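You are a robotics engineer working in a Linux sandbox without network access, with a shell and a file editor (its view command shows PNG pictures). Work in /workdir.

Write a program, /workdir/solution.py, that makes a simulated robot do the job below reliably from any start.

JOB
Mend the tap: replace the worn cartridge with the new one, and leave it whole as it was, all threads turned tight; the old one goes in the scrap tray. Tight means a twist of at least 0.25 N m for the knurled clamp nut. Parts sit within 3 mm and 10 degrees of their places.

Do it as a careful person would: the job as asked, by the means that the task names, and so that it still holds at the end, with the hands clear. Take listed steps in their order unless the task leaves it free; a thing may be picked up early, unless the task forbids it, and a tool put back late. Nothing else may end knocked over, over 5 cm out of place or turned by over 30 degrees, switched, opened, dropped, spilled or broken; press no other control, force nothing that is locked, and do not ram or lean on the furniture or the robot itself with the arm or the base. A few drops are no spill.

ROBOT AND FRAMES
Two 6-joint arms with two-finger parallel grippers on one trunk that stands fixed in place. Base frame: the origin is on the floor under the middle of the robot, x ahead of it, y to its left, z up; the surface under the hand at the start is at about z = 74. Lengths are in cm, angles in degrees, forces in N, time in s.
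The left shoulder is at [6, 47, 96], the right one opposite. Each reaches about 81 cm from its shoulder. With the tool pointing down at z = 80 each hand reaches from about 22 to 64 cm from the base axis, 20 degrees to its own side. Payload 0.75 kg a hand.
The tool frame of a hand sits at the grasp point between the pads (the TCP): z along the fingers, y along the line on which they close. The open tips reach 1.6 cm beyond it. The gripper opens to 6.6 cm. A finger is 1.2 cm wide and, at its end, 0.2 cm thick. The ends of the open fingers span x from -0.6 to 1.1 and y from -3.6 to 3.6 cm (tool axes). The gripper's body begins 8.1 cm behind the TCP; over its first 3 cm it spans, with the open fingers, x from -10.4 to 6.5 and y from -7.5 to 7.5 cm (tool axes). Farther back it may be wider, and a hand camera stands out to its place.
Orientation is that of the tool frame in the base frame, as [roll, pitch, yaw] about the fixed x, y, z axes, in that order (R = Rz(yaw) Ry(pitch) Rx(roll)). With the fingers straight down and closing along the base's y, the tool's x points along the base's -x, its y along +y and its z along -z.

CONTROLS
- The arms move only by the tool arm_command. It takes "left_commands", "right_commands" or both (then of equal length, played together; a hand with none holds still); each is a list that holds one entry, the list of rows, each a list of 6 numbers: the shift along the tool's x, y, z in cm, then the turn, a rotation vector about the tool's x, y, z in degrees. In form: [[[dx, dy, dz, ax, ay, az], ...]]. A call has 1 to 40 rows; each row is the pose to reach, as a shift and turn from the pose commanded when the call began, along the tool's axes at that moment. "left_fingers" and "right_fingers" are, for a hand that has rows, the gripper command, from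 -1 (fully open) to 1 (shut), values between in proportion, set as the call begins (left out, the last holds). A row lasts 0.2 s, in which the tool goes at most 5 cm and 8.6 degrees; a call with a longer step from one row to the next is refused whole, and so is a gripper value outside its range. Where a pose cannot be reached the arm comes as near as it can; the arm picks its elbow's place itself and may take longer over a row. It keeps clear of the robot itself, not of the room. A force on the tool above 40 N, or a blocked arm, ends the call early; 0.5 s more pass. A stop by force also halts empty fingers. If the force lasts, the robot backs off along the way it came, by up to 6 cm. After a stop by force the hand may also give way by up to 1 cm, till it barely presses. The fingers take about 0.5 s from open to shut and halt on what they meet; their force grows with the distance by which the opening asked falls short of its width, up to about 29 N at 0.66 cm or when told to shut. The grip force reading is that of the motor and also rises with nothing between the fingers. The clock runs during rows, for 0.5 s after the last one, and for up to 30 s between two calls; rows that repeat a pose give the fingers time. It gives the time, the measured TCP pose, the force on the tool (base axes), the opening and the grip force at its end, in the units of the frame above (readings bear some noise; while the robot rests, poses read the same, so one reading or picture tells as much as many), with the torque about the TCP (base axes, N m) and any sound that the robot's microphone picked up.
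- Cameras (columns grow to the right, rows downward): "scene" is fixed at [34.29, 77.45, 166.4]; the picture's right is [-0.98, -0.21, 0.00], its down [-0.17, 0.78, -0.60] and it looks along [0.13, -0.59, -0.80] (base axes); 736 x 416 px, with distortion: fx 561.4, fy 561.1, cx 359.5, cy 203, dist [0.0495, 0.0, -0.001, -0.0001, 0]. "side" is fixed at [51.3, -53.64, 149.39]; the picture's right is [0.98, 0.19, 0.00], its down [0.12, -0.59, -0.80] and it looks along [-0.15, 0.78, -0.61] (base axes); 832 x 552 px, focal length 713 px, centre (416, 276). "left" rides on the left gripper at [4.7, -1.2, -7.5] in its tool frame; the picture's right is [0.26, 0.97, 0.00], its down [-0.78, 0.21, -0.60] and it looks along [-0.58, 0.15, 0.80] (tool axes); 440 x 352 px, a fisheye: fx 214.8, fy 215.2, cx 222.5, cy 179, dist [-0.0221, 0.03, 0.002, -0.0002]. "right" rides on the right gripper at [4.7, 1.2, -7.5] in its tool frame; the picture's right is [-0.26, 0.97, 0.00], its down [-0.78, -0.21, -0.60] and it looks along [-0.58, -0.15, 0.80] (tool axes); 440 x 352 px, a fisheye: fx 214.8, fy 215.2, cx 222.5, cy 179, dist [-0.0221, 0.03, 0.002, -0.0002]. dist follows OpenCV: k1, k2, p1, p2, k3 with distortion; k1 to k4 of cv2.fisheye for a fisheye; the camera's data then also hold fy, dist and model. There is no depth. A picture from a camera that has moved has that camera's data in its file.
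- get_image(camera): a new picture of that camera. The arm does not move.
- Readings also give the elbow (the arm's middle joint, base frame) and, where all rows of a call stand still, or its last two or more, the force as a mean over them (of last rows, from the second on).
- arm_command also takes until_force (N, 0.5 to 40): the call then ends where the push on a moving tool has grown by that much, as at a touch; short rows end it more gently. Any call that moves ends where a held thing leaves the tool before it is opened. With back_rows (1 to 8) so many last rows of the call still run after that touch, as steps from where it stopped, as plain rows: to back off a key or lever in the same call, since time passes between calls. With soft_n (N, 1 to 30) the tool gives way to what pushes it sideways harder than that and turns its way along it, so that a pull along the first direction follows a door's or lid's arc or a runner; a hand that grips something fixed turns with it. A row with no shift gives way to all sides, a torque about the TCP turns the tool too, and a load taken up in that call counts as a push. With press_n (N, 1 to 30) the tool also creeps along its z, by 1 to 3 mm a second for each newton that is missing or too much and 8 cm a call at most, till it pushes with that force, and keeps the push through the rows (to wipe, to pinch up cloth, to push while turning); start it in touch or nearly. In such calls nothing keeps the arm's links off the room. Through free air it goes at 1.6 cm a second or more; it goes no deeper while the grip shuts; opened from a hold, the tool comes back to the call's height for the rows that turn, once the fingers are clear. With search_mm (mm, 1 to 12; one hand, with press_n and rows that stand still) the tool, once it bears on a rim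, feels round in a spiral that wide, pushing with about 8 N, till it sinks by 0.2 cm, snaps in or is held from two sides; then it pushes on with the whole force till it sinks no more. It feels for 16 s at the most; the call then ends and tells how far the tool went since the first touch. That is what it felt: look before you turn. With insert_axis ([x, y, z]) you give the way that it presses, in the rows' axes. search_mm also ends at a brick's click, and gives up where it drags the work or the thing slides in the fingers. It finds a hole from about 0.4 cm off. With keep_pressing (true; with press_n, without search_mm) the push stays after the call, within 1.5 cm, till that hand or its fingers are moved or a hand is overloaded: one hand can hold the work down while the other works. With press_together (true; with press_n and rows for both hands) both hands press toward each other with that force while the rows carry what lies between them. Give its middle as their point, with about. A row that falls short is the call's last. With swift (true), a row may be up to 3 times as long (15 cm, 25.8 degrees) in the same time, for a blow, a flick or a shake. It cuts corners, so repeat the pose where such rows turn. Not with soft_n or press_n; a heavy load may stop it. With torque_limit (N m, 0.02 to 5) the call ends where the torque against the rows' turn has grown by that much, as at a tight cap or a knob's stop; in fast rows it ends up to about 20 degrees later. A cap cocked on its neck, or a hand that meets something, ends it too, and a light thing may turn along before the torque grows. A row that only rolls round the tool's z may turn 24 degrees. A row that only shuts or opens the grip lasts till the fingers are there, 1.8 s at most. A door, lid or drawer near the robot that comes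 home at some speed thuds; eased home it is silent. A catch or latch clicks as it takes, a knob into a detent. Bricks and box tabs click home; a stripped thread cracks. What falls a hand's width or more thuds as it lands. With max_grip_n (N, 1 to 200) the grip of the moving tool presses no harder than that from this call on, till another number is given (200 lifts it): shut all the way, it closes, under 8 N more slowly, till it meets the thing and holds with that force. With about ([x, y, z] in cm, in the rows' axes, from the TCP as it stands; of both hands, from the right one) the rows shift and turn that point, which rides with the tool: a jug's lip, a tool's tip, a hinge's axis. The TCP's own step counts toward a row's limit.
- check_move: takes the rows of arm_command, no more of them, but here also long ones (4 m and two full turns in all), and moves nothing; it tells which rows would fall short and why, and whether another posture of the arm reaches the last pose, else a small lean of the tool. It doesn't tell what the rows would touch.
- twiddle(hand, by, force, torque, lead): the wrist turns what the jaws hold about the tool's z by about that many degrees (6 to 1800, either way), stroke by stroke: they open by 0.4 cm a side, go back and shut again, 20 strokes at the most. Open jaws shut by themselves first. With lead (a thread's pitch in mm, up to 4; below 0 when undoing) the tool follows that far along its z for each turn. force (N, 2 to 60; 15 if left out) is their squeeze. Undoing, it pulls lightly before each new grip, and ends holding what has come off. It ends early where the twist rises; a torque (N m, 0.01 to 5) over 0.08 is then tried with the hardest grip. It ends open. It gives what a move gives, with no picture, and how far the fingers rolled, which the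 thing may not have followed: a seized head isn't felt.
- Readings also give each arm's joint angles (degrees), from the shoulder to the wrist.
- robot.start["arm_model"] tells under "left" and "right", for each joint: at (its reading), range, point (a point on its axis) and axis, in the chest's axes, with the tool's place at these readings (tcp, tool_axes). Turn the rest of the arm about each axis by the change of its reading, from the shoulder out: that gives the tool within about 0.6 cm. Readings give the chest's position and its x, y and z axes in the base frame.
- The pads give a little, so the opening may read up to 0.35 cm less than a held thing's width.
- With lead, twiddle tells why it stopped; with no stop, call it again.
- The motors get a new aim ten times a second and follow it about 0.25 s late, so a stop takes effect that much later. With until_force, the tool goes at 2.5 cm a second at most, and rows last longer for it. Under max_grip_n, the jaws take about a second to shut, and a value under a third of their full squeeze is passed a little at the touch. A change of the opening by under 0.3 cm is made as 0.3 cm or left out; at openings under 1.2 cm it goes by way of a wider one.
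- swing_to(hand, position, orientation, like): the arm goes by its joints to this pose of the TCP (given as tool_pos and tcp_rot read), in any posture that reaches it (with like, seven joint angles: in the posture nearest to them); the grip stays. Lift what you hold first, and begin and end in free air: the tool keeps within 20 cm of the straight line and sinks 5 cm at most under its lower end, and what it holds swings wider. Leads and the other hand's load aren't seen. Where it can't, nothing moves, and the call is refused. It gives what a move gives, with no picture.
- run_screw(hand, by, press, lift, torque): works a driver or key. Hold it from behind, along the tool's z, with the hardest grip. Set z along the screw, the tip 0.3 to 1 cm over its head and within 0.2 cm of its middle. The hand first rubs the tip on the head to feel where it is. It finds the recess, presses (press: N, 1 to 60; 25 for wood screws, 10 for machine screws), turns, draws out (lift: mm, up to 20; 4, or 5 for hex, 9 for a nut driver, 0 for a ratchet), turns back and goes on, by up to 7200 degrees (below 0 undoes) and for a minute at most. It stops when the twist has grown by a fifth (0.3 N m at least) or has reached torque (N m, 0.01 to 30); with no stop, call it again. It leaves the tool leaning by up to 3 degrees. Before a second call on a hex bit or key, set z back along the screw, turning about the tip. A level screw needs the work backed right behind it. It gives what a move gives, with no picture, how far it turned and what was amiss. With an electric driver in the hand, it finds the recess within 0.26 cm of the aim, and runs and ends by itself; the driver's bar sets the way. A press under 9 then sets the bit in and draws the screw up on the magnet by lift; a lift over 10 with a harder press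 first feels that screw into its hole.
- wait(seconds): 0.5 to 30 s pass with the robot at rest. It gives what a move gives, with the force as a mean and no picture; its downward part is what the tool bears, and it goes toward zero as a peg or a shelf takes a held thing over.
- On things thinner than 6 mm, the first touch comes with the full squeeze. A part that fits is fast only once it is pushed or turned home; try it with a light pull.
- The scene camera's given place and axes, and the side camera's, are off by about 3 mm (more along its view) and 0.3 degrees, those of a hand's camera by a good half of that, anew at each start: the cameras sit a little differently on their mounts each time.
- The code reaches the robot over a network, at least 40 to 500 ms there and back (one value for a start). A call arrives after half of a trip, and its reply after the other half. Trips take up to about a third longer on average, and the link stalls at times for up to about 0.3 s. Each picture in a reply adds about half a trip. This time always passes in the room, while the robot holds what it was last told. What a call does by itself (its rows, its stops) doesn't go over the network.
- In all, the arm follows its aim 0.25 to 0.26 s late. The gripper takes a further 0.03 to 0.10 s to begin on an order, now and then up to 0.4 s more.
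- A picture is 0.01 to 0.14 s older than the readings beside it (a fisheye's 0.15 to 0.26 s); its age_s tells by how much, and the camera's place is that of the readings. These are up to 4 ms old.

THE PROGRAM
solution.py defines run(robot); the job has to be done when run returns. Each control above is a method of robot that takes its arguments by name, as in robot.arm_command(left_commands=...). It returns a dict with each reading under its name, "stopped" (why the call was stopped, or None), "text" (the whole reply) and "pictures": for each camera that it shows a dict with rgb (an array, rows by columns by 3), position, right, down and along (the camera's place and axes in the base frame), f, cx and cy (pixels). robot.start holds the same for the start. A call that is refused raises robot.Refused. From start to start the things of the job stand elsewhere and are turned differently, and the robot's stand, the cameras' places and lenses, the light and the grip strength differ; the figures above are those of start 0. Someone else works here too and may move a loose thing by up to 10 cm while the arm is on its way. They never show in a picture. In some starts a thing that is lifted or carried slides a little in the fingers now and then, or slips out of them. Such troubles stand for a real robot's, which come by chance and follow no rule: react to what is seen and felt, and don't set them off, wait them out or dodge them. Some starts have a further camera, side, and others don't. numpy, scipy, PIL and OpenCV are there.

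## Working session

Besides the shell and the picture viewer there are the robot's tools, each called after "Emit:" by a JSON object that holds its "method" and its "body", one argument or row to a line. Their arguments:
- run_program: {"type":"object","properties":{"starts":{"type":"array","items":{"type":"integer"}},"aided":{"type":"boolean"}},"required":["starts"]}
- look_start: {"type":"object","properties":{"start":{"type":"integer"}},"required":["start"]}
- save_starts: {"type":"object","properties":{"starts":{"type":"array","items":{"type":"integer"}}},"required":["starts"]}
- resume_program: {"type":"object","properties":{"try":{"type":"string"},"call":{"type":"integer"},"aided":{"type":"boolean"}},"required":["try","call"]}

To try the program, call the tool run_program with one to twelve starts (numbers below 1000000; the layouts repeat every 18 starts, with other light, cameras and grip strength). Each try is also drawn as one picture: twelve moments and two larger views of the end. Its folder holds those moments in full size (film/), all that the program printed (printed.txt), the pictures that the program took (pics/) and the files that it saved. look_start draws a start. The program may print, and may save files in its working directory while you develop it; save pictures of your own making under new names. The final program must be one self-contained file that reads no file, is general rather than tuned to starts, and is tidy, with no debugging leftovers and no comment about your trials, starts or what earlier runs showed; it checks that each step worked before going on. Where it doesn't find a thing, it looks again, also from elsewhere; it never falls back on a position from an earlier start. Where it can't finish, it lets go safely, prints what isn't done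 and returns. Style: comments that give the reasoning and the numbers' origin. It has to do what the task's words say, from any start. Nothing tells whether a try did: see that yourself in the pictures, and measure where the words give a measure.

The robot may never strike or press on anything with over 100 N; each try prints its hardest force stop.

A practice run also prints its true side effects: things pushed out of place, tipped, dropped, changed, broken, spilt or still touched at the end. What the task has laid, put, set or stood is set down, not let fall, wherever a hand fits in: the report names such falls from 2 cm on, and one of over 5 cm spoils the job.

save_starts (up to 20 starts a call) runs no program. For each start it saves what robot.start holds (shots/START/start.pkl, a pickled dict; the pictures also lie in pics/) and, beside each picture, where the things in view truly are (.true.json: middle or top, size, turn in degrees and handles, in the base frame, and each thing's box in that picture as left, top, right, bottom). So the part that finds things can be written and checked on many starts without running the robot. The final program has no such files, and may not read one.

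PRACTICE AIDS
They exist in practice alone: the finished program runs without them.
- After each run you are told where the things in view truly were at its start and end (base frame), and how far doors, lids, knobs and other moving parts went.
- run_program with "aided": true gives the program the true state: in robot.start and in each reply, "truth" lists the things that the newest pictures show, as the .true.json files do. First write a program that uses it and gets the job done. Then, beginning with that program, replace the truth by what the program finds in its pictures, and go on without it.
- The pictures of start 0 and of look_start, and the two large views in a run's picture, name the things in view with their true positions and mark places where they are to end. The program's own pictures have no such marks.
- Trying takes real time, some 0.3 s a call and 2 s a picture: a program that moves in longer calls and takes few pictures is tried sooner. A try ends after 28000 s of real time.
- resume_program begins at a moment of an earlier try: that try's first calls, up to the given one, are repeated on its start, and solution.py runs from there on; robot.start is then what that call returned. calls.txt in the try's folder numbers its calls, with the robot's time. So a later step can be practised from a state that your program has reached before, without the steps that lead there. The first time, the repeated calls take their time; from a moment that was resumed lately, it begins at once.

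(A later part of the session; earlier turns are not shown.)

View /workdir/v/a.png

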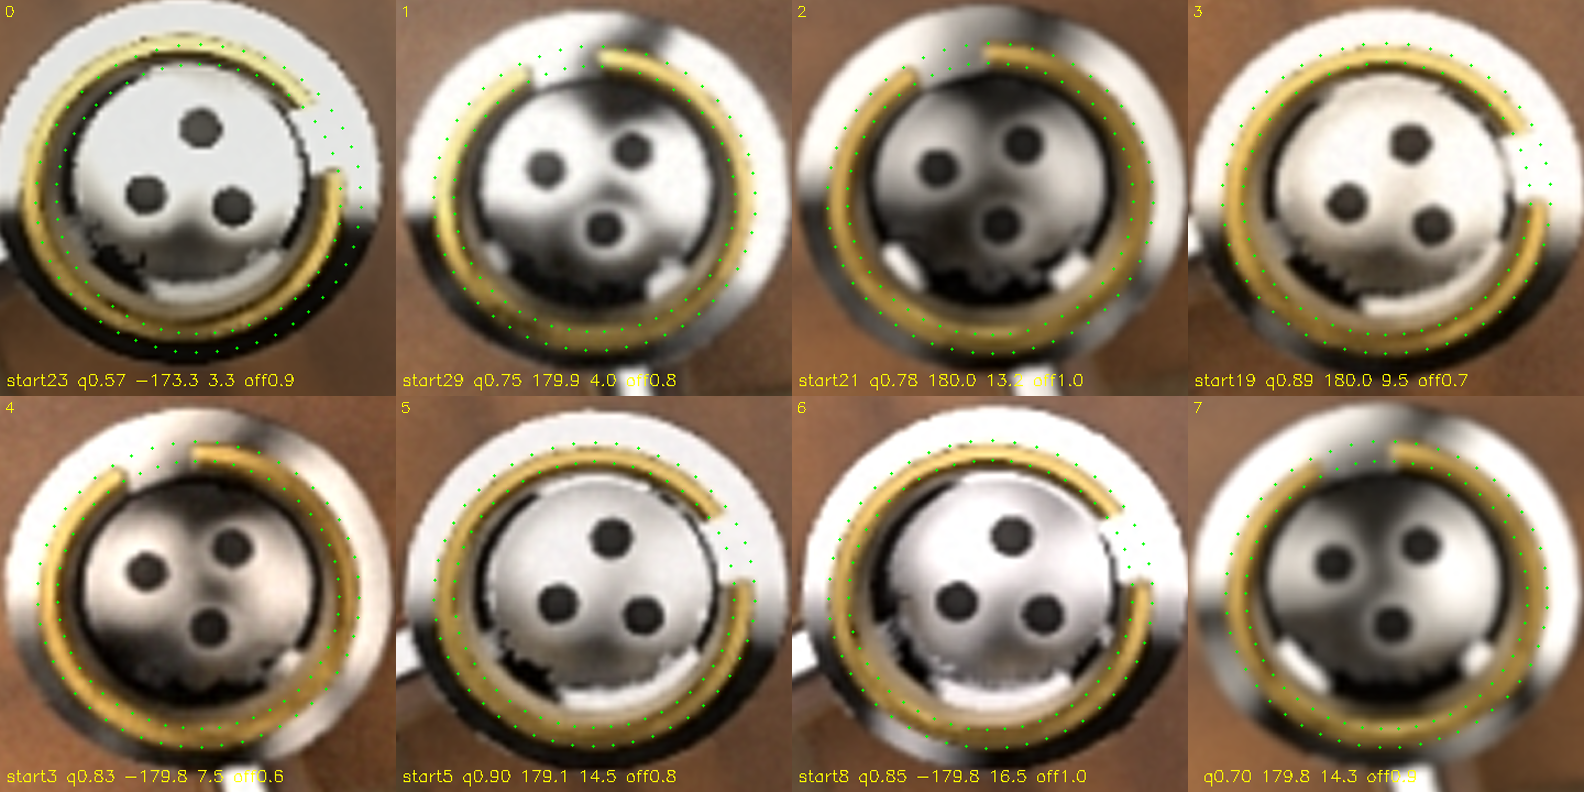

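```bash
cd /workdir && wc -l src/*.py && cat src/a_head.py src/b_camera.py src/c_bench.py
```

```text
   95 src/a_head.py
  143 src/b_camera.py
  158 src/c_bench.py
  240 src/d_hand.py
  112 src/e_find.py
  203 src/f_part.py
  528 src/h_job.py
 1479 total
"""Replace the worn cartridge of a mixer tap.

The leaflet gives the stack from below: cartridge (lug in the notch), pressure ring, clamp nut,
shroud, lever (over the spout).  The left hand takes the stack off, stands the parts on the
bench and puts them back.  A cartridge that lies, or has to go, beyond its reach is passed on
by way of a spot on the bench that both hands reach.

The fits leave under a millimetre of play, while the arms' readings are off by millimetres and
degrees.  So the true pose of a hand is measured: the grain of the bench, seen by the fixed
camera, is a map, and each picture of a hand's camera is matched to it.  All places below are
in that map's frame (close to the base frame), in cm and degrees.
"""
import contextlib
import copy
import functools
import itertools

import cv2
import numpy as np
from scipy.ndimage import gaussian_filter1d, map_coordinates, median_filter, uniform_filter1d
from scipy.optimize import least_squares
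from scipy.spatial.transform import Rotation

BENCH_Z = 74.0
COLLAR_Z = BENCH_Z + 12.5       # the rim of the brass collar that takes the cartridge
UP = np.array([0.0, 0.0, 1.0])


class Trouble(Exception):
    """A step did not work and cannot be put right."""


class Mishap(Trouble):
    """A part slipped or would not go in; the step may be tried again."""


# ---------------------------------------------------------------------------------------------
# Geometry
# ---------------------------------------------------------------------------------------------

def turn(vector):
    """Rotation matrix of a rotation vector in degrees."""
    return Rotation.from_rotvec(np.array(vector, float), degrees=True).as_matrix()


def turn_of(matrix):
    """Rotation vector, in degrees, of a rotation matrix."""
    return Rotation.from_matrix(matrix).as_rotvec(degrees=True)


def unit(v):
    return v / (np.linalg.norm(v, axis=-1, keepdims=True) + 1e-12)


def swing(a, b):
    """The smallest rotation that takes direction a to direction b."""
    axis = np.cross(a, b)
    return turn(unit(axis) * np.degrees(np.arctan2(np.linalg.norm(axis), np.dot(a, b))))


def angle_between(a, b):
    return np.degrees(np.arccos(np.clip(np.dot(unit(a), unit(b)), -1, 1)))


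def wrap(angle):
    return (angle + 180) % 360 - 180


def bearing(v):
    return np.degrees(np.arctan2(v[1], v[0]))


def heading(angle):
    return np.array([np.cos(np.radians(angle)), np.sin(np.radians(angle)), 0.0])


def at_height(place, z):
    return np.array([place[0], place[1], z], float)


def apart(a, b):
    """Level distance between two places."""
    return float(np.hypot(a[0] - b[0], a[1] - b[1]))


def upright(R):
    """The orientation with its z axis set vertical."""
    return swing(R[:, 2], UP) @ R


def tool_rot(yaw, lean=0.0):
    """Fingers down, leaning ahead by `lean`.  At yaw 0 the camera is on the robot's side."""
    return turn([0, 0, yaw]) @ turn([0, -lean, 0]) @ np.diag([-1.0, 1.0, -1.0])


# ---------------------------------------------------------------------------------------------
# Pictures
# ---------------------------------------------------------------------------------------------

def blur(image, sigma):
    return cv2.GaussianBlur(image, (0, 0), sigma)


def disc(radius):
    return cv2.getStructuringElement(cv2.MORPH_ELLIPSE, (2 * int(radius) + 1,) * 2)


class View:
    """One picture, with the lens and the pose (p, R) of its camera."""

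    def __init__(self, picture):
        self.rgb = np.asarray(picture["rgb"])
        self.height, self.width = self.rgb.shape[:2]
        self.p = np.array(picture["position"], float)
        u, _, vt = np.linalg.svd(np.array([picture[k] for k in ("right", "down", "along")]).T)
        self.R = u @ vt
        self.focal = np.array([picture["f"], picture.get("fy", picture["f"])], float)
        self.centre = np.array([picture["cx"], picture["cy"]], float)
        self.fisheye = picture.get("model") == "fisheye"
        self.k = np.array(picture.get("dist", np.zeros(5)), float)
        self._tint = None

    def placed(self, p, R):
        """The same picture with another pose of the camera."""
        other = copy.copy(self)
        other.p, other.R = np.array(p, float), R
        return other

    def _bend(self, theta):
        t, k = theta ** 2, self.k
        return 1 + t * (k[0] + t * (k[1] + t * (k[2] + t * k[3])))

    def _distort(self, a, b):
        k, r2 = self.k, a * a + b * b
        gain = 1 + r2 * (k[0] + r2 * (k[1] + r2 * k[4]))
        return (a * gain + 2 * k[2] * a * b + k[3] * (r2 + 2 * a * a),
                b * gain + k[2] * (r2 + 2 * b * b) + 2 * k[3] * a * b)

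    def project(self, points):
        q = (np.asarray(points, float) - self.p) @ self.R
        x, y, z = q[..., 0], q[..., 1], q[..., 2]
        if self.fisheye:
            r = np.hypot(x, y) + 1e-9
            theta = np.arctan2(r, z)
            gain = theta * self._bend(theta) / r
            a, b = x * gain, y * gain
        else:
            z = np.maximum(z, 1e-3)
            a, b = self._distort(x / z, y / z)
        return np.stack([a, b], -1) * self.focal + self.centre

    def rays(self, pixels):
        q = (np.asarray(pixels, float) - self.centre) / self.focal
        a, b = q[..., 0], q[..., 1]
        if self.fisheye:
            r = theta = np.hypot(a, b) + 1e-9
            for _ in range(6):
                theta = r / self._bend(theta)
            rays = np.stack([np.sin(theta) * a / r, np.sin(theta) * b / r, np.cos(theta)], -1)
        else:
            x, y = a, b
            for _ in range(6):
                da, db = self._distort(x, y)
                x, y = x + a - da, y + b - db
            rays = unit(np.stack([x, y, np.ones_like(x)], -1))
        return rays @ self.R.T

    def hit(self, pixels, z):
        """Where the rays of these pixels meet the level z (far away, if they don't)."""
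        d = self.rays(pixels)
        return self.p + d * ((z - self.p[2]) / np.minimum(d[..., 2:], -1e-3))

    def pixels(self):
        return np.stack(np.meshgrid(np.arange(self.width), np.arange(self.height)), -1)

    def shows(self, pixels, margin=3):
        """Whether pixels lie in the picture; a fisheye's corners are dark from 1.09 f on."""
        u, v = pixels[..., 0], pixels[..., 1]
        inside = (u > margin) & (u < self.width - margin) & (v > margin) & (v < self.height - margin)
        if self.fisheye:
            inside &= np.linalg.norm((pixels - self.centre) / self.focal, axis=-1) < 1.06
        return inside

    def sample(self, image, points, how=cv2.INTER_LINEAR):
        """The values of an image of this view at a 2-D array of points."""
        uv = self.project(points).astype(np.float32)
        return cv2.remap(image, uv[..., 0], uv[..., 1], how)

    def tint(self):
        """Redness log(r/g), yellowness log(g/b) and lightness log(g), less those of the bench.

        Measured against the bench, they don't depend on the camera's gain or colour cast.
        """
        if self._tint is None:
            log = np.log(blur(self.rgb.astype(np.float32), 0.7) + 4)
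            tint = np.dstack([log[..., 0] - log[..., 1], log[..., 1] - log[..., 2], log[..., 1]])
            spot = self.hit(self.pixels(), BENCH_Z)
            near = (np.abs(spot[..., 0] - 43) < 25) & (np.abs(spot[..., 1] - 15) < 50)
            warm = tint[near & (tint[..., 0] > 0.03) & (tint[..., 1] > 0.1) & (tint[..., 2] > np.log(50))]
            if len(warm) < 500:
                warm = tint.reshape(-1, 3)
            # The bench has the commonest of the warm colours.
            counts, reds, yellows = np.histogram2d(warm[:, 0], warm[:, 1], 50)
            i, j = np.unravel_index(blur(counts, 1.5).argmax(), counts.shape)
            wood = warm[np.hypot(warm[:, 0] - reds[i], (warm[:, 1] - yellows[j]) / 2) < 0.08]
            self._tint = tint - np.median(wood if len(wood) else warm, 0)
        return self._tint


def level_grid(centre, z, half, step):
    """A square of points at the level z; rows run along x, columns along y."""
    s = np.arange(-round(half / step), round(half / step) + 1) * step
    x, y = np.meshgrid(centre[0] + s, centre[1] + s, indexing="ij")
    return np.dstack([x, y, np.full_like(x, z)])


def find_edges(view, image, points, tangents, reach, signed=False):
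    """Look across the picture of a contour, `reach` pixels to either side, for the best edge.

    Gives the edges' pixels, the contour's normals and the edges' steepness.  With `signed`,
    only edges count that get lighter toward the contour's left.
    """
    uv = view.project(points)
    along = unit(view.project(points + 1e-3 * tangents) - uv)
    normal = np.c_[along[:, 1], -along[:, 0]]
    s = np.arange(-reach - 2, reach + 2.01, 0.25)
    line = uv[:, None] + s[None, :, None] * normal[:, None]
    slopes = np.array([gaussian_filter1d(map_coordinates(
        channel, [line[..., 1], line[..., 0]], order=1, mode="nearest"), 3, axis=1, order=1) * 4
        for channel in np.moveaxis(np.atleast_3d(image), 2, 0)])
    steep = slopes.mean(0) if signed else np.sqrt((slopes ** 2).mean(0))
    # Only true peaks count, and of two like ones the nearer.
    peak = (steep >= np.roll(steep, 1, 1)) & (steep > np.roll(steep, -1, 1)) & (np.abs(s) <= reach)
    best = (steep * peak * (1 - 0.5 * (s / reach) ** 2)).argmax(1)
    rows = np.arange(len(uv))
    return uv + s[best, None] * normal, normal, (steep * peak)[rows, best] * view.shows(uv)


# ---------------------------------------------------------------------------------------------
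# The bench as a map
# ---------------------------------------------------------------------------------------------

def band_pass(image, mask, fine, coarse):
    """Keep the detail between two scales (pixels), from the masked pixels alone."""
    def mean(sigma):
        return blur(image * mask, sigma) / (blur(mask, sigma) + 1e-4)
    return (mean(fine) - mean(coarse)) * mask


class Bench:
    """The grain of the bench from above, and the matching of pictures to it."""

    STEP = 0.125                # cm a cell: about a hand camera's pixel from working height

    def __init__(self):
        x, y = np.meshgrid(np.arange(16, 92, self.STEP), np.arange(-44, 76, self.STEP), indexing="ij")
        self.points = np.dstack([x, y, np.full_like(x, BENCH_Z)])
        self.views = []
        self.hidden = np.zeros((0, 4))      # balls (x, y, z, radius) that may mirror the wood
        self.rebuild()

    def wood(self, view):
        """The picture's log lightness, and the mask of what has the bench's colour."""
        red, yellow, light = np.moveaxis(view.tint(), 2, 0)
        rays = view.rays(view.pixels())
        usable = (light > -0.9) & (rays[..., 2] < -0.3) & view.shows(view.pixels(), 1)
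        plain = usable & (np.abs(red) < 0.1) & (np.abs(yellow) < 0.2)
        # Knots are redder, as the tap's block is, but under 4.5 cm across.
        brown = usable & ~plain & (red > 0) & (red < 0.4) & (np.abs(yellow) < 0.25)
        count, labels, stats, middles = cv2.connectedComponentsWithStats((~plain).astype(np.uint8))
        size = stats[:, 2:4].max(1) * np.linalg.norm(view.hit(middles, BENCH_Z) - view.p, axis=1)
        share = np.bincount(labels.ravel(), brown.ravel(), count) / np.maximum(stats[:, 4], 1)
        mask = plain | ((size / view.focal[0] < 4.5) & (share > 0.95))[labels]
        for ball in self.hidden:
            way = ball[:3] - view.p
            mask &= rays @ unit(way) < np.sqrt(max(0, 1 - ball[3] ** 2 / (way @ way)))
        return (np.log(view.rgb.astype(np.float32).mean(2) + 4),
                cv2.erode(mask.astype(np.uint8), disc(2)).astype(np.float32))

    @staticmethod
    def flatten(view, image, mask, points):
        return (view.sample(image, points, cv2.INTER_CUBIC),
                (view.sample(mask, points) > 0.99).astype(np.float32))

    def rebuild(self):
        views, self.views = self.views, []
        self.total = np.zeros(self.points.shape[:2], np.float32)
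        self.weight = np.zeros_like(self.total)
        for view in views:
            self.add(view)

    def add(self, view):
        """Blend a picture of known pose into the map; finer pixels count for more."""
        image, mask = self.flatten(view, *self.wood(view), self.points)
        distance = np.linalg.norm(self.points - view.p, axis=2)
        cells_a_pixel = distance ** 2 / (view.p[2] - BENCH_Z) / view.focal[0] / self.STEP
        weight = (mask / (1 + cells_a_pixel ** 2)).astype(np.float32)
        self.total += weight * band_pass(image, mask, 0.3, 2.0 / self.STEP)
        self.weight += weight
        self.views.append(view)

    def rescale(self, factor, about):
        """Stretch the map's frame about a point of the bench."""
        self.views = [v.placed(about + factor * (v.p - about), v.R) for v in self.views]
        self.rebuild()

    def is_bare(self, place, radius):
        """Whether the pictures showed nothing but wood round this place."""
        near = np.hypot(self.points[..., 0] - place[0], self.points[..., 1] - place[1]) < radius
        return near.any() and (self.weight[near] > 0).mean() > 0.97

    def shows_taken(self, view, place, radius):
        """Whether a picture shows something other than wood on much of the square round a place."""
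        square = level_grid(place, BENCH_Z, radius, 0.25)
        wood = self.flatten(view, *self.wood(view), square)[1]
        return np.mean(view.shows(view.project(square), 5) & (wood == 0)) > 0.4

    def _layer(self, view, skip):
        """The part of the map that a camera may see, with every skip-th cell."""
        reach = 1.5 * (view.p[2] - BENCH_Z) + 4
        middle = view.hit(view.centre, BENCH_Z) * 0.5 + view.p * 0.5
        if not view.fisheye:
            middle, reach = self.points.mean((0, 1)), 100
        low, high = [np.maximum(0, (middle[:2] + d - self.points[0, 0, :2]) / self.STEP).astype(int)
                     for d in (-reach, reach)]
        part = np.s_[low[0]:high[0]:skip, low[1]:high[1]:skip]
        grain = self.total / (self.weight + 1e-9)
        return (self.points[part], blur(grain, 0.4 * skip)[part],
                (self.weight[part] > 0).astype(np.float32))

    def _refine(self, view, picture, layer, scales, rounds, prior):
        """Gauss-Newton on the camera's pose; gives the view and the grains' correlation."""
        points, grain, known = layer
        cell = points[1, 0, 0] - points[0, 0, 0]
        image = blur(picture[0], 0.4 * cell / self.STEP)
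        start, stiffness = prior
        score = 0.0
        for _ in range(rounds):
            seen, mask = self.flatten(view, image, picture[1], points)
            mask *= known
            ok = cv2.erode(mask, disc(1)) > 0
            if ok.sum() * cell ** 2 < 60:       # less than 60 cm2 of common wood says nothing
                return view, 0.0
            a, b = [band_pass(g, mask, scales[0] / cell, scales[1] / cell) for g in (seen, grain)]
            a, b = a / a[ok].std(), b / b[ok].std()
            dx, dy = [g[ok] for g in np.gradient((a + b) / 2, cell)]
            ray = points[ok] - view.p
            pull = np.c_[dx, dy, -(dx * ray[:, 0] + dy * ray[:, 1]) / ray[:, 2]]
            jacobian = np.c_[pull, np.radians(np.cross(ray, pull))]
            misfit = (a - b)[ok]
            spread = 1.48 * np.median(np.abs(misfit)) + 0.05
            # Steep rays count most; misfits are alike over about 1 cm2, which makes one sample.
            weight = unit(ray)[:, 2] ** 2 / (1 + (misfit / (1.5 * spread)) ** 2) * (cell / spread) ** 2
            drift = np.r_[view.p - start.p, turn_of(view.R @ start.R.T)]
            step = 1.2 * np.linalg.solve(jacobian.T @ (jacobian * weight[:, None]) + np.diag(stiffness),
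                                         jacobian.T @ (weight * misfit) - stiffness * drift)
            view = view.placed(view.p + step[:3], turn(step[3:]) @ view.R)
            score = np.average(a[ok] * b[ok], weights=weight) / np.sqrt(
                np.average(a[ok] ** 2, weights=weight) * np.average(b[ok] ** 2, weights=weight))
            if np.abs(step).max() < 0.08 * cell:
                break
        return view, score

    def _guesses(self, view, picture, layer, spread):
        """The best few poses among tilts of up to `spread` degrees, each at its best shift."""
        points, grain, known = layer
        cell, slack = points[1, 0, 0] - points[0, 0, 0], 5
        target = np.pad(band_pass(grain, known, 0.6, 2.5 / cell), slack)
        image, found = blur(picture[0], 1.6), []
        tilts = np.arange(-spread, spread + 0.1, 2.0)
        for tilt in [(a, b, c) for a in tilts for b in tilts for c in (-3, 0, 3)]:
            guess = view.placed(view.p, turn(tilt) @ view.R)
            seen, mask = self.flatten(guess, image, picture[1], points)
            seen = np.clip(band_pass(seen, mask * known, 0.6, 2.5 / cell), -0.06, 0.06)
            match = cv2.matchTemplate(target, seen, cv2.TM_CCORR) / (np.linalg.norm(seen) + 1e-6)
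            i, j = np.unravel_index(match.argmax(), match.shape)
            found.append((match.max(), guess.placed(view.p + cell * np.array([i - slack, j - slack, 0]),
                                                    guess.R)))
        return [guess for _, guess in sorted(found, key=lambda f: -f[0])[:5]]

    def match(self, view, cm, degrees):
        """The view with its true pose, given one that is good to about so many cm and degrees.

        Also gives the correlation of the picture with the map: about 0.9 where they fit.
        """
        picture = self.wood(view)
        prior = view, 1 / np.repeat([cm, degrees], 3) ** 2.0
        coarse = self._layer(view, 4)
        guesses = self._guesses(view, picture, coarse, 2 * round(degrees)) if degrees >= 2 else [view]
        view, score = max((self._refine(g, picture, coarse, (0.5, 2.5), 8, prior) for g in guesses),
                          key=lambda found: found[1])
        for skip, scales in ((2, (0.25, 1.2)), (1, (0.15, 0.8)))[:2 if view.fisheye else 1]:
            view, score = self._refine(view, picture, self._layer(view, skip), scales, 7, prior)
        return view, score
```

```bash
cd /workdir && cat src/d_hand.py src/e_find.py
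```

```text
# ---------------------------------------------------------------------------------------------
# A hand
# ---------------------------------------------------------------------------------------------

class Hand:
    """One arm with its gripper and camera.  p and R are the tool's true pose."""

    OPEN = 6.6
    TRAVEL_Z = 96.0     # a cartridge hanging from here passes 4 cm over the tap's collar
    # The outline of the +y fingertip, open, as the hand's camera sees it (tool axes).
    FINGERTIP = np.array([[1.04, 4.32, 0.38], [0.91, 3.3, 1.65], [-0.09, 3.27, 1.58], [-0.85, 3.5, -0.51]])

    def __init__(self, robot, side, bench):
        self.robot, self.side, self.bench = robot, side, bench
        self.shoulder = np.array([6.0, 47.0 if side == "left" else -47.0, 96.0])
        self._take(robot.start)
        self.aim_p, self.aim_R = self.sagless(self.read_p, self.read_R)     # the commanded pose
        self.shift, self.twist = np.zeros(3), np.eye(3)         # the true pose less the one read
        self.matched_at, self.score = None, 0.0
        self.part, self.grasp, self.lean = None, None, 0        # what it holds, and how
        self.home = np.array([28.0, 1.05 * self.shoulder[1], 104.0])
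        view = View(robot.start["pictures"][side])
        self.mount_R = self.read_R.T @ view.R
        self.mount = self._find_mount(view.placed(self.read_R.T @ (view.p - self.read_p), self.mount_R))

    def _take(self, reply):
        def reading(name):
            return np.array(reply[f"{self.side}_{name}"], float)
        self.read_p = reading("tool_pos")
        self.read_R = Rotation.from_euler("xyz", reading("tcp_rot"), degrees=True).as_matrix()
        self.force, self.moment = reading("contact_force"), reading("moment")
        self.width = float(reading("width"))
        self.joints = reading("joint angles")
        # The last joint's angle, counted like a yaw.
        self.wrist = self.joints[-1] * (1 if self.side == "left" else -1)
        self.stopped = reply.get("stopped")

    def _find_mount(self, view):
        """The camera's true place on the gripper, from the dark fingertips in its picture."""
        points, tangents = [], []
        for side in (-1, 1):
            corners = self.FINGERTIP * [1, side, 1]
            for a, b in zip(corners, corners[1:]):
                points += [a + t * (b - a) for t in np.linspace(0.15, 0.85, 8)]
                tangents += [side * (a - b)] * 8
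        points, tangents = np.array(points), np.array(tangents)
        grey, given = view.rgb.astype(float).mean(2), view.p
        for reach in (10, 5, 3):
            edges, normals, _ = find_edges(view, grey, points, tangents, reach, signed=True)

            def misfit(p):
                off = ((view.placed(p, view.R).project(points) - edges) * normals).sum(1)
                return np.r_[off, p - given]
            view = view.placed(least_squares(misfit, view.p, loss="cauchy", f_scale=0.5).x, view.R)
        return view.p

    @property
    def p(self):
        return self.read_p + self.shift

    @property
    def R(self):
        return self.twist @ self.read_R

    def azimuth(self, place):
        """The direction in which the arm reaches out for a place: the middle of the wrist's yaw."""
        return bearing(place - self.shoulder)

    def reaches(self, p, R):
        """The wrist lies 20 cm behind the tool point, and gets 60.6 cm from the shoulder."""
        return np.linalg.norm(p - 20 * R[:, 2] - self.shoulder) < 59.5

    def sagless(self, p, R):
        """The command that holds a pose: the arm's weight bends the shoulder, 1.3 degrees at 50 cm."""
        raised = turn(np.cross(p - self.shoulder, UP) * 1.3 / 50)
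        return self.shoulder + raised @ (p - self.shoulder), raised @ R

    def overhead(self, place, R):
        """The point at travelling height over a place, or the nearest that the arm reaches."""
        p = at_height(place, max(place[2], self.TRAVEL_Z))
        while not self.reaches(p, R) and apart(p, self.shoulder) > 30:
            p = p - 0.25 * heading(self.azimuth(p))
        return p

    # -- holding ------------------------------------------------------------------------------

    def hold(self, part):
        """Note the part's pose in the tool's frame."""
        self.part, self.grasp = part, (self.R.T @ (part.foot - self.p), self.R.T @ part.R)

    def load(self):
        """The pose of the held part, if it still sits in the fingers as last noted."""
        return self.p + self.R @ self.grasp[0], self.R @ self.grasp[1]

    def carrying_to(self, foot, yaw):
        """The tool's pose, at about this yaw, that has the held part upright with its foot here."""
        R = tool_rot(yaw, self.lean)
        R = swing(R @ self.grasp[1][:, 2], UP) @ R
        return foot - R @ self.grasp[0], R

    # -- seeing -------------------------------------------------------------------------------

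    def look(self, learn=False):
        """Take a picture, and measure the hand's true pose by it; `learn` adds it to the map."""
        picture = self.robot.get_image(camera=self.side)["pictures"][self.side]
        view = View(picture).placed(self.p + self.R @ self.mount, self.R @ self.mount_R)
        # The readings' error changes by about 0.3 cm and 1 degree over 10 cm.
        way = 100 if self.matched_at is None else np.linalg.norm(self.read_p - self.matched_at)
        cm, degrees = min(1.5, 0.1 + 0.03 * way), min(3, 0.6 + 0.07 * way)
        found, self.score = self.bench.match(view, cm, degrees)
        if self.score < 0.6 and degrees < 2:
            found, self.score = self.bench.match(view, 0.6, 2)
        if self.score < 0.6:
            return view
        R = found.R @ self.mount_R.T
        self.twist, self.shift = R @ self.read_R.T, found.p - R @ self.mount - self.read_p
        self.matched_at = self.read_p
        if learn and self.score > 0.8:
            self.bench.add(found)
        return found

    # -- moving -------------------------------------------------------------------------------

    def _command(self, rows, **options):
        """Play rows, and keep track of the commanded pose."""
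        rows = [[float(v) for v in row] for row in rows]
        self._take(self.robot.arm_command(**{f"{self.side}_commands": [rows]}, **options))
        self.aim_p = self.aim_p + self.aim_R @ rows[-1][:3]
        self.aim_R = self.aim_R @ turn(rows[-1][3:])
        # A stop, or a pose out of reach, makes where the arm got to the commanded pose.
        if self.stopped or np.linalg.norm(self.aim_p - self.read_p) > 4:
            self.aim_p, self.aim_R = self.read_p, self.read_R
        if self.part and (self.width < self.part.width - 0.5 or "left the tool" in str(self.stopped)):
            raise Mishap(f"the {self.part.name} slipped")

    def press(self, force, seconds, way=-UP, **options):
        """Creep straight down (or up) till the hand pushes with this force; then stop pushing."""
        try:
            self._command([np.zeros(6)] * round(seconds / 0.2), press_n=force,
                          insert_axis=(self.aim_R.T @ way).tolist(), **options)
        finally:
            self.anchor()

    def anchor(self):
        """Command the measured pose anew, for pressing has moved the command by an unknown way."""
        p, R = self.sagless(self.read_p, self.read_R)
        self._take(self.robot.swing_to(
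            hand=self.side, position=p.tolist(), like=self.joints.tolist(),
            orientation=Rotation.from_matrix(R).as_euler("xyz", degrees=True).tolist()))
        self.aim_p, self.aim_R = p, R

    def nudge(self, shift, rotation=(0, 0, 0)):
        """Shift and turn the commanded pose (base axes), at most 2.5 cm and 8 degrees a row."""
        row = np.r_[self.aim_R.T @ shift, self.aim_R.T @ rotation]
        count = int(min(39, 1 + 1.58 * max(np.linalg.norm(shift) / 2.5, np.linalg.norm(rotation) / 8)))
        eased = (1 - np.cos(np.pi * np.arange(1, count + 1) / count)) / 2
        self._command([row * part for part in np.r_[eased, 1]])

    def roll(self, angle, rise=0.0, pace=20, **options):
        """Turn the last joint alone; counter-clockwise from above counts positive."""
        count = int(min(39, np.ceil(abs(angle) / pace)))
        row = np.array([0, 0, -rise, 0, 0, -angle])
        self._command([row * min(1, (i + 1) / count) for i in range(count + 1)], **options)

    def aim_at(self, p, R):
        """Command a pose as it is, without regard to where the hand has got to."""
        p, R = self.sagless(p - self.shift, self.twist.T @ R)
        self.nudge(p - self.aim_p, turn_of(R @ self.aim_R.T))

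    def relax(self):
        """Command the pose that the hand is in, so that it neither pushes nor springs off."""
        self.aim_at(self.p, self.R)

    def shut(self, force=200):
        self._command([np.zeros(6)] * 2, max_grip_n=force, **{f"{self.side}_fingers": 1})

    def open(self, width=OPEN):
        """Open the fingers; a jolt halts them, so the order may have to be repeated."""
        self.part = None
        for _ in range(4):
            self._command([np.zeros(6)] * 2, **{f"{self.side}_fingers": 1 - 2 * width / self.OPEN})
            if self.width > width - 0.3 and not self.stopped:
                return
        raise Trouble(f"the {self.side} gripper does not open")

    def move(self, p, R):
        """Go straight to a pose through free air, to within the joints' friction (about 1 cm)."""
        # A big change of yaw has to go the way round that the wrist's stops allow.
        wrist = wrap(bearing(R[:, 1]) - 90 - self.azimuth(p))
        if abs(wrist - self.wrist) > 100:
            self.roll(np.clip(wrist, -160, 160) - self.wrist)
        self.aim_at(p, R)
        if self.stopped or np.linalg.norm(p - self.p) > 4:
            raise Trouble(f"the {self.side} arm did not get through")

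    def correct(self, p, R):
        """Add the pose's error to the command.  Repeated, this works through the friction."""
        self.nudge(p - self.p, turn_of(self.twist.T @ R @ self.read_R.T))

    def lift(self, z):
        """Rise to about this height; friction holds a rising hand back by 1 to 2 cm."""
        for _ in range(3):
            if self.p[2] < z - 1:
                self.nudge(UP * (z + 1 - self.p[2]))

    def travel(self, p, R):
        """Go over everything to a pose."""
        if apart(p, self.p) > 2.5 or np.linalg.norm(turn_of(R @ self.R.T)) > 20:
            if self.p[2] < self.TRAVEL_Z - 2:
                self.move(self.overhead(at_height(self.p, self.TRAVEL_Z + 1), self.R), self.R)
            if np.linalg.norm(self.overhead(p, R) - p) > 0.5:
                self.move(self.overhead(p, R), R)
        self.move(p, R)

    def slide(self, p, R, step=0.3, push=4):
        """Go up or down to p in short steps, each of which corrects the sideways error.

        Gives False if something holds the hand up, with `push` newtons, before it gets there.
        The force reading is mostly friction, so only its growth since the last free step counts.
        """
        way, free = np.sign(p[2] - self.p[2]), None
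        for _ in range(80):
            z, left = self.p[2], way * (p[2] - self.p[2])
            if left < 0.04:
                return True
            asked = min(step, left + 0.02)
            self.correct(at_height(p, z + way * asked), R)
            against = -way * self.force[2]
            if way * (self.p[2] - z) > 0.6 * asked:
                free = against if free is None else min(against, free + 0.5)
            if self.stopped or against > push + (8 if free is None else free):
                return False
        return False

    def park(self):
        """Out of the other arm's way and of the fixed camera's view."""
        if np.linalg.norm(self.p - self.home) > 5:
            self.travel(self.home, tool_rot(0))


# ---------------------------------------------------------------------------------------------
# Finding things by their colours (as tints, so against the bench; grey is -0.2, -0.33)
# ---------------------------------------------------------------------------------------------

def is_block(red, yellow, light):
    return (red > 0.09) & (red < 0.38) & (yellow > -0.08) & (light < -0.25) & (light > -1.2)


def is_tray(red, yellow, light):
    return (red > 0.3) & (yellow < -0.05) & (light > -1.6)


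def is_blue(red, yellow, light):
    return (red < -0.36) & (yellow < -0.6)


def is_wood(red, yellow, light):
    return (np.abs(red) < 0.1) & (np.abs(yellow) < 0.2) & (light > -0.9)


def colour_map(view, colour, grid):
    """The share of that colour at the points of a level grid."""
    mask = colour(*np.moveaxis(view.tint(), 2, 0)) & view.shows(view.pixels(), 0)
    return view.sample(mask.astype(np.float32), grid)


def find_block(view):
    """The middle of the brown block that bears the tap (3 cm high, 10 by 14), or None."""
    grid = level_grid([47, 15], BENCH_Z + 3, 30, 0.25)
    brown = colour_map(view, is_block, grid)
    i, j = np.unravel_index(blur(brown, 16).argmax(), brown.shape)
    brown = cv2.morphologyEx(brown * (np.linalg.norm(grid - grid[i, j], axis=2) < 13), cv2.MORPH_OPEN, disc(3))
    if brown.sum() / 16 < 50:       # cm2; the tap itself hides a third of the block
        return None
    return at_height(cv2.minAreaRect(grid[brown > 0.5][:, :2].astype(np.float32))[0], BENCH_Z)


def find_tray(view, near, reach):
    """The middle of the red tray (12 by 10, 2.5 high) within `reach` of a place, or None.

    The rectangle is sought that holds the most red and the least wood, so it may be partly hidden.
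    """
    cell = 0.25
    grid = level_grid(near, BENCH_Z + 1.5, reach + 8, cell)
    votes = (colour_map(view, is_tray, grid) - colour_map(view, is_wood, grid)) * cell ** 2
    square = level_grid((0, 0), 0, 8, cell)
    areas = np.max([cv2.filter2D(votes, -1, np.float32(
        (np.abs(square @ heading(a)) < 6) & (np.abs(square @ heading(a + 90)) < 5)))
        for a in range(0, 180, 6)], axis=0)
    if areas.max() < 55:            # cm2, of 120
        return None
    return at_height(grid[areas > areas.max() - 2].mean(0), BENCH_Z)


def find_blue(view, near, reach):
    """The foot of the blue cartridge within `reach` of a place, or None.

    It is blue from 1 to 4.5 cm over the bench and, unlike the leaflet's print, stands on wood.
    """
    cell = 0.25
    levels = [level_grid(near, BENCH_Z + z, reach + 5, cell) for z in (0, 1.5, 3, 4.5)]
    blue = np.mean([blur(colour_map(view, is_blue, grid), 0.6 / cell) for grid in levels[1:]], axis=0)
    score = blue * (blur(colour_map(view, is_wood, levels[0]), 3 / cell) > 0.25)
    if score.max() < 0.45:
        return None
    return levels[0][np.unravel_index(score.argmax(), score.shape)]


def find_dots(view, near, reach):
    """The pixels of the red and the blue dot on a lever whose top is near this place, or None.

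    The dots are 0.6 cm across and 1.2 cm apart.  Differences of the colour channels show them
    alike whether the chrome round them mirrors something dark or light.
    """
    r, g, b = np.moveaxis(view.rgb.astype(np.float32), 2, 0)
    strengths, cell = (r - 2 * g + b, b - r), 0.075
    grid = level_grid(near, near[2], reach + 1.5, cell)
    red, blue = [blur(s, 0.15 / cell) - blur(s, 0.5 / cell)
                 for s in (view.sample(strength, grid) for strength in strengths)]
    best = 0, None
    for angle in range(0, 360, 10):
        step = heading(angle)[:2] * DOT_GAP / cell
        both = np.minimum(red, cv2.warpAffine(blue, np.c_[np.eye(2), -step[::-1]], blue.shape[::-1]))
        at = np.unravel_index(both.argmax(), both.shape)
        if both[at] > best[0]:
            best = both[at], grid[at] + np.outer([0, DOT_GAP], heading(angle))
    if best[0] < 6:                 # grey levels; the dots give 15 to 50, the rest under 4
        return None
    pixels, found = view.pixels(), []
    for strength, place in zip(strengths, best[1]):
        uv = view.project(place)
        for _ in range(3):
            size = np.linalg.norm(pixels - uv, axis=2) * np.linalg.norm(place - view.p) / view.focal[0]
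            floor = np.median(strength[(size > 0.45) & (size < 0.7)])
            weight = strength[size < 0.55] - floor
            weight = np.clip(weight / weight.max(), 0.3, 0.7) - 0.3
            uv = weight @ pixels[size < 0.55] / weight.sum()
        found.append(uv)
    return np.array(found)


def meet(origins, directions):
    """The point nearest to some rays, and how far the worst of them passes by it."""
    across = np.eye(3) - directions[:, :, None] * directions[:, None, :]
    point = np.linalg.solve(across.sum(0), np.einsum("nij,nj->i", across, origins))
    return point, np.linalg.norm(np.einsum("nij,nj->ni", across, point - origins), axis=1).max()


DOT_GAP = 1.2
LEVER_TOP = BENCH_Z + 17.5
```

```bash
cd /workdir && cat src/f_part.py
```

```text
# ---------------------------------------------------------------------------------------------
# The round parts
# ---------------------------------------------------------------------------------------------

GREY = (-0.19, -0.27)


class Part:
    """A round part of the tap.  Its pose (foot, R) is that of its foot, with z along its axis."""

    name = ""
    drums = rims = ()   # its solid, as (radius, bottom, top), and its edges, as (radius, height)
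    matt = False        # whether its sides show too; polished ones mirror the wood
    face = None         # a circle (radius, height) on which it shows its tint (red, yellow)
    tint = None
    seat_z = None       # the height of its foot in the whole tap
    entry = None        # how far over its seat it can first catch on something
    sunk = None         # how far over its seat it is past that, and stops at worst in its fit
    tight_fit = False
    grip = None         # the height of the tool point over its foot
    width = None        # the fingers' opening on it
    squeeze = 200       # newtons; 200 is all that the gripper has
    spans = (0,)        # the points along its x axis that need room on the bench
    aim = None          # the bearing that its x axis has in the tap, where that matters

    def __init__(self):
        self.foot, self.R = None, np.eye(3)

    def on_tap(self):
        return self.foot[2] > BENCH_Z + 8

    def grasp_point(self, foot, R):
        """The tool point that has the pads' middle (0.25, 0, 0.8 in the tool) on its axis."""
        return foot + (self.grip - 0.8) * UP - R @ [0.25, 0, 0.8]

    def outline(self, view, foot, R, count):
        """Points and tangents (in the part's axes) of the contours that a camera sees."""
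        eye, points, tangents = R.T @ (view.p - foot), [], []
        for radius, z in self.rims:
            for angle in np.linspace(0, 360, count, endpoint=False):
                points.append(at_height(radius * heading(angle), z))
                tangents.append(heading(angle + 90))
        for radius, bottom, top in self.drums:
            if self.matt and apart(eye, (0, 0)) > 2 * radius:
                aside = np.degrees(np.arccos(radius / apart(eye, (0, 0))))
                for z in np.linspace(bottom + 0.3, top - 0.3, count // 8):
                    points += [at_height(radius * heading(bearing(eye) + a), z) for a in (-aside, aside)]
                    tangents += [UP, UP]
        points = np.array(points)
        sight = points[:, None] + unit(eye - points)[:, None] * np.arange(0.1, 8, 0.1)[:, None]
        r, z = np.hypot(sight[..., 0], sight[..., 1]), sight[..., 2]
        hidden = np.any([(r < radius - 0.02) & (z > bottom) & (z < top)
                         for radius, bottom, top in self.drums], axis=(0, 2))
        if foot[2] > BENCH_Z + 8:       # on the tap, what is under the collar's rim is covered
            hidden |= foot[2] + points[:, 2] < COLLAR_Z - 0.5
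        return points[~hidden], np.array(tangents)[~hidden]

    def _guesses(self, view, foot, R, slack):
        """The few feet, within the slack, at which the most edges run along the contours."""
        dv, du = np.gradient(blur(np.log(view.rgb.astype(np.float32) + 20), 1.2), axis=(0, 1))
        tensor = np.dstack([(du * du).sum(2), (du * dv).sum(2), (dv * dv).sum(2)])
        # From 3 % a pixel on, faint edges count almost as much as strong ones.
        tensor = blur(tensor / (tensor[..., :1] + tensor[..., 2:] + 0.03 ** 2), 1.0)
        tensor *= view.shows(view.pixels())[..., None]
        step = max(2.5 * np.linalg.norm(foot + self.grip * R[:, 2] - view.p) / view.focal[0], slack[0] / 60)
        shifts = np.stack(np.meshgrid(*[np.arange(-int(s / step), int(s / step) + 1) * step
                                        for s in slack]), -1).reshape(-1, 3)
        points, tangents = self.outline(view, foot, R, 24)
        places = foot + shifts[:, None] + points @ R.T
        u, v = np.moveaxis(unit(view.project(places + 0.01 * tangents @ R.T) - view.project(places)), 2, 0)
        uu, uv, vv = np.moveaxis(view.sample(tensor, places), 2, 0)
        scores = ((uu - vv) * (v * v - u * u) - 4 * uv * u * v).mean(1)
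        guesses = []
        while len(guesses) < 4 and scores.max() > 0:
            best = shifts[scores.argmax()]
            guesses.append((foot + best, R))
            scores[np.linalg.norm(shifts - best, axis=1) < 0.5] = 0
        return guesses

    def _refine(self, view, foot, R, prior, slack):
        """Fit the contours to the edges; gives the share of them that was seen, and the pose."""
        def pose(x):
            return prior + x[:3], turn([x[3], x[4], 0]) @ R

        def off(x):
            at, rotation = pose(x)
            return ((view.project(at + points @ rotation.T) - edges) * normals).sum(1)

        def misfit(x):
            # Neighbouring edges err alike, so each counts little, and far ones hardly at all.
            return np.r_[0.5 * weight * np.arctan(off(x) / 0.7), 2 * x / slack]
        x = np.r_[foot - prior, 0, 0]
        for reach in (4, 3, 2):
            at, rotation = pose(x)
            points, tangents = self.outline(view, at, rotation, 48)
            edges, normals, steep = find_edges(
                view, view.rgb.astype(np.float32), at + points @ rotation.T, tangents @ rotation.T, reach)
            weight = np.clip(steep / 2 - 0.5, 0, 1)     # grain and noise give 1 grey level a pixel
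            x = x + least_squares(lambda step: misfit(x + step), np.zeros(5), max_nfev=15).x
        at, rotation = pose(x)
        face = np.array([[at_height(self.face[0] * heading(a), self.face[1]) for a in range(0, 360, 15)]])
        tint = np.median(view.sample(view.tint(), at + face @ rotation.T)[0], axis=0)
        return np.mean(weight * (np.abs(off(x)) < 1)) * (apart(tint, self.tint) < 0.35), at, rotation

    def fit(self, view, foot, R, aside, height, tilt):
        """How well (0 to 1) the picture shows the part near a pose, and the pose that it shows.

        It may be off by so many cm aside and in height, and by so many degrees of tilt.
        """
        slack = np.array([aside, aside, height, tilt, tilt])
        fits = [self._refine(view, *guess, foot, slack) for guess in self._guesses(view, foot, R, slack[:3])]
        return max(fits, key=lambda found: found[0], default=(0.0, foot, R))


class Lever(Part):
    """Its x axis runs along the blade; the blue dot is on its +y side."""

    name = "lever"
    drums, rims = [(2.1, 0, 2.3), (1.9, 2.3, 2.57)], [(2.1, 2.3), (1.9, 2.57)]
    face, tint = (1.4, 2.57), GREY
    seat_z, entry, sunk, tight_fit = BENCH_Z + 14.9, 1.7, 1.1, True
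    grip, width = 2.1, 4.06
    spans = (0, 7)

    def _guesses(self, view, foot, R, slack):
        top = self.drums[-1][2]
        dots = find_dots(view, foot + top * UP, slack[0])
        if dots is None:
            return []
        heights = foot[2] + top + np.arange(-int(slack[2] / 0.4), int(slack[2] / 0.4) + 1) * 0.4
        return [((red + blue) / 2 - top * UP, turn(UP * (bearing(blue - red) - 90)))
                for red, blue in (view.hit(dots, z) for z in heights)]


class Shroud(Part):
    name = "shroud"
    drums, rims = [(2.75, 0, 3.3), (2.35, 3.3, 3.7)], [(2.75, 3.3), (2.35, 3.7), (1.2, 3.7)]
    face, tint = (1.8, 3.7), GREY
    seat_z, entry, sunk, tight_fit = BENCH_Z + 11.1, 2.9, 1.5, True
    grip, width = 2.5, 5.39


class Nut(Part):
    name = "clamp nut"
    drums, rims = [(2.45, 0, 2.47)], [(2.45, 2.47), (1.19, 2.47)]
    face, tint = (1.8, 2.47), (0.02, 0.49)
    seat_z, entry, sunk = BENCH_Z + 11.5, 2.0, 0.85
    grip, width = 2.2, 4.86
    PITCH, THREAD = 0.15, 0.6       # cm a turn, and cm from tight to free


class Ring(Part):
    name = "pressure ring"
    drums, rims = [(1.9, 0, 0.85)], [(1.9, 0), (1.9, 0.85), (1.16, 0.85)]
    face, tint = (1.5, 0.85), GREY
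    seat_z, entry, sunk = BENCH_Z + 12.6, 2.5, 0.35
    grip, width, squeeze = 1.85, 3.68, 15


class WornCartridge(Part):
    """Body, neck and stem; it is held by the neck.  Its x axis points to the lug."""

    name = "worn cartridge"
    drums, matt = [(1.75, 0, 3.25), (1.06, 3.25, 5.3), (0.43, 5.3, 7.15)], True
    rims = [(1.75, 0.1), (1.75, 3.25), (1.06, 5.3), (0.43, 5.35), (0.43, 7.15)]
    face, tint = (0.75, 5.3), (-0.03, -0.13)
    seat_z, entry, sunk, tight_fit = BENCH_Z + 9.3, 3.2, 2.6, True
    grip, width = 5.35, 2.06


class NewCartridge(WornCartridge):
    name = "new cartridge"
    tint = (-0.62, -0.82)
    lug_read_at = None              # where it stood when the lug's direction was read


class Collar(Part):
    """The brass sleeve on the tap's body that takes the cartridge; it has the notch."""

    drums, rims = [(2.05, 0, 1.39)], [(2.08, 1.4), (1.82, 1.4)]
    face, tint = (1.95, 1.4), (0.02, 0.4)
    seat_z, grip = COLLAR_Z - 1.4, 1.4


def find_mark(view, centre, radius, width):
    """The bearing of the bluest stretch, `width` cm long, of a level circle.

    That is the blue lug against the wood, or the notch in the brass collar.  Also gives how many
    times more it stands out than any other stretch.
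    """
    image = view.rgb[..., 2].astype(np.float32) - view.rgb[..., 0]
    angles = np.arange(0.0, 360)
    circle = centre + np.array([[r * heading(a) for a in angles] for r in radius + np.array([-0.05, 0, 0.05])])
    profile = view.sample(image, circle).mean(0)
    span = round(np.degrees(width / radius))
    profile = profile - median_filter(profile, 3 * span, mode="wrap")
    means = uniform_filter1d(profile, span, mode="wrap")
    off = wrap(angles - means.argmax())
    weight = (np.clip(profile / means.max(), 0.3, 0.7) - 0.3) * (np.abs(off) < 0.8 * span)
    return (wrap(means.argmax() + weight @ off / weight.sum()),
            means.max() / max(means[np.abs(off) > 1.2 * span].max(), 1e-6))
```

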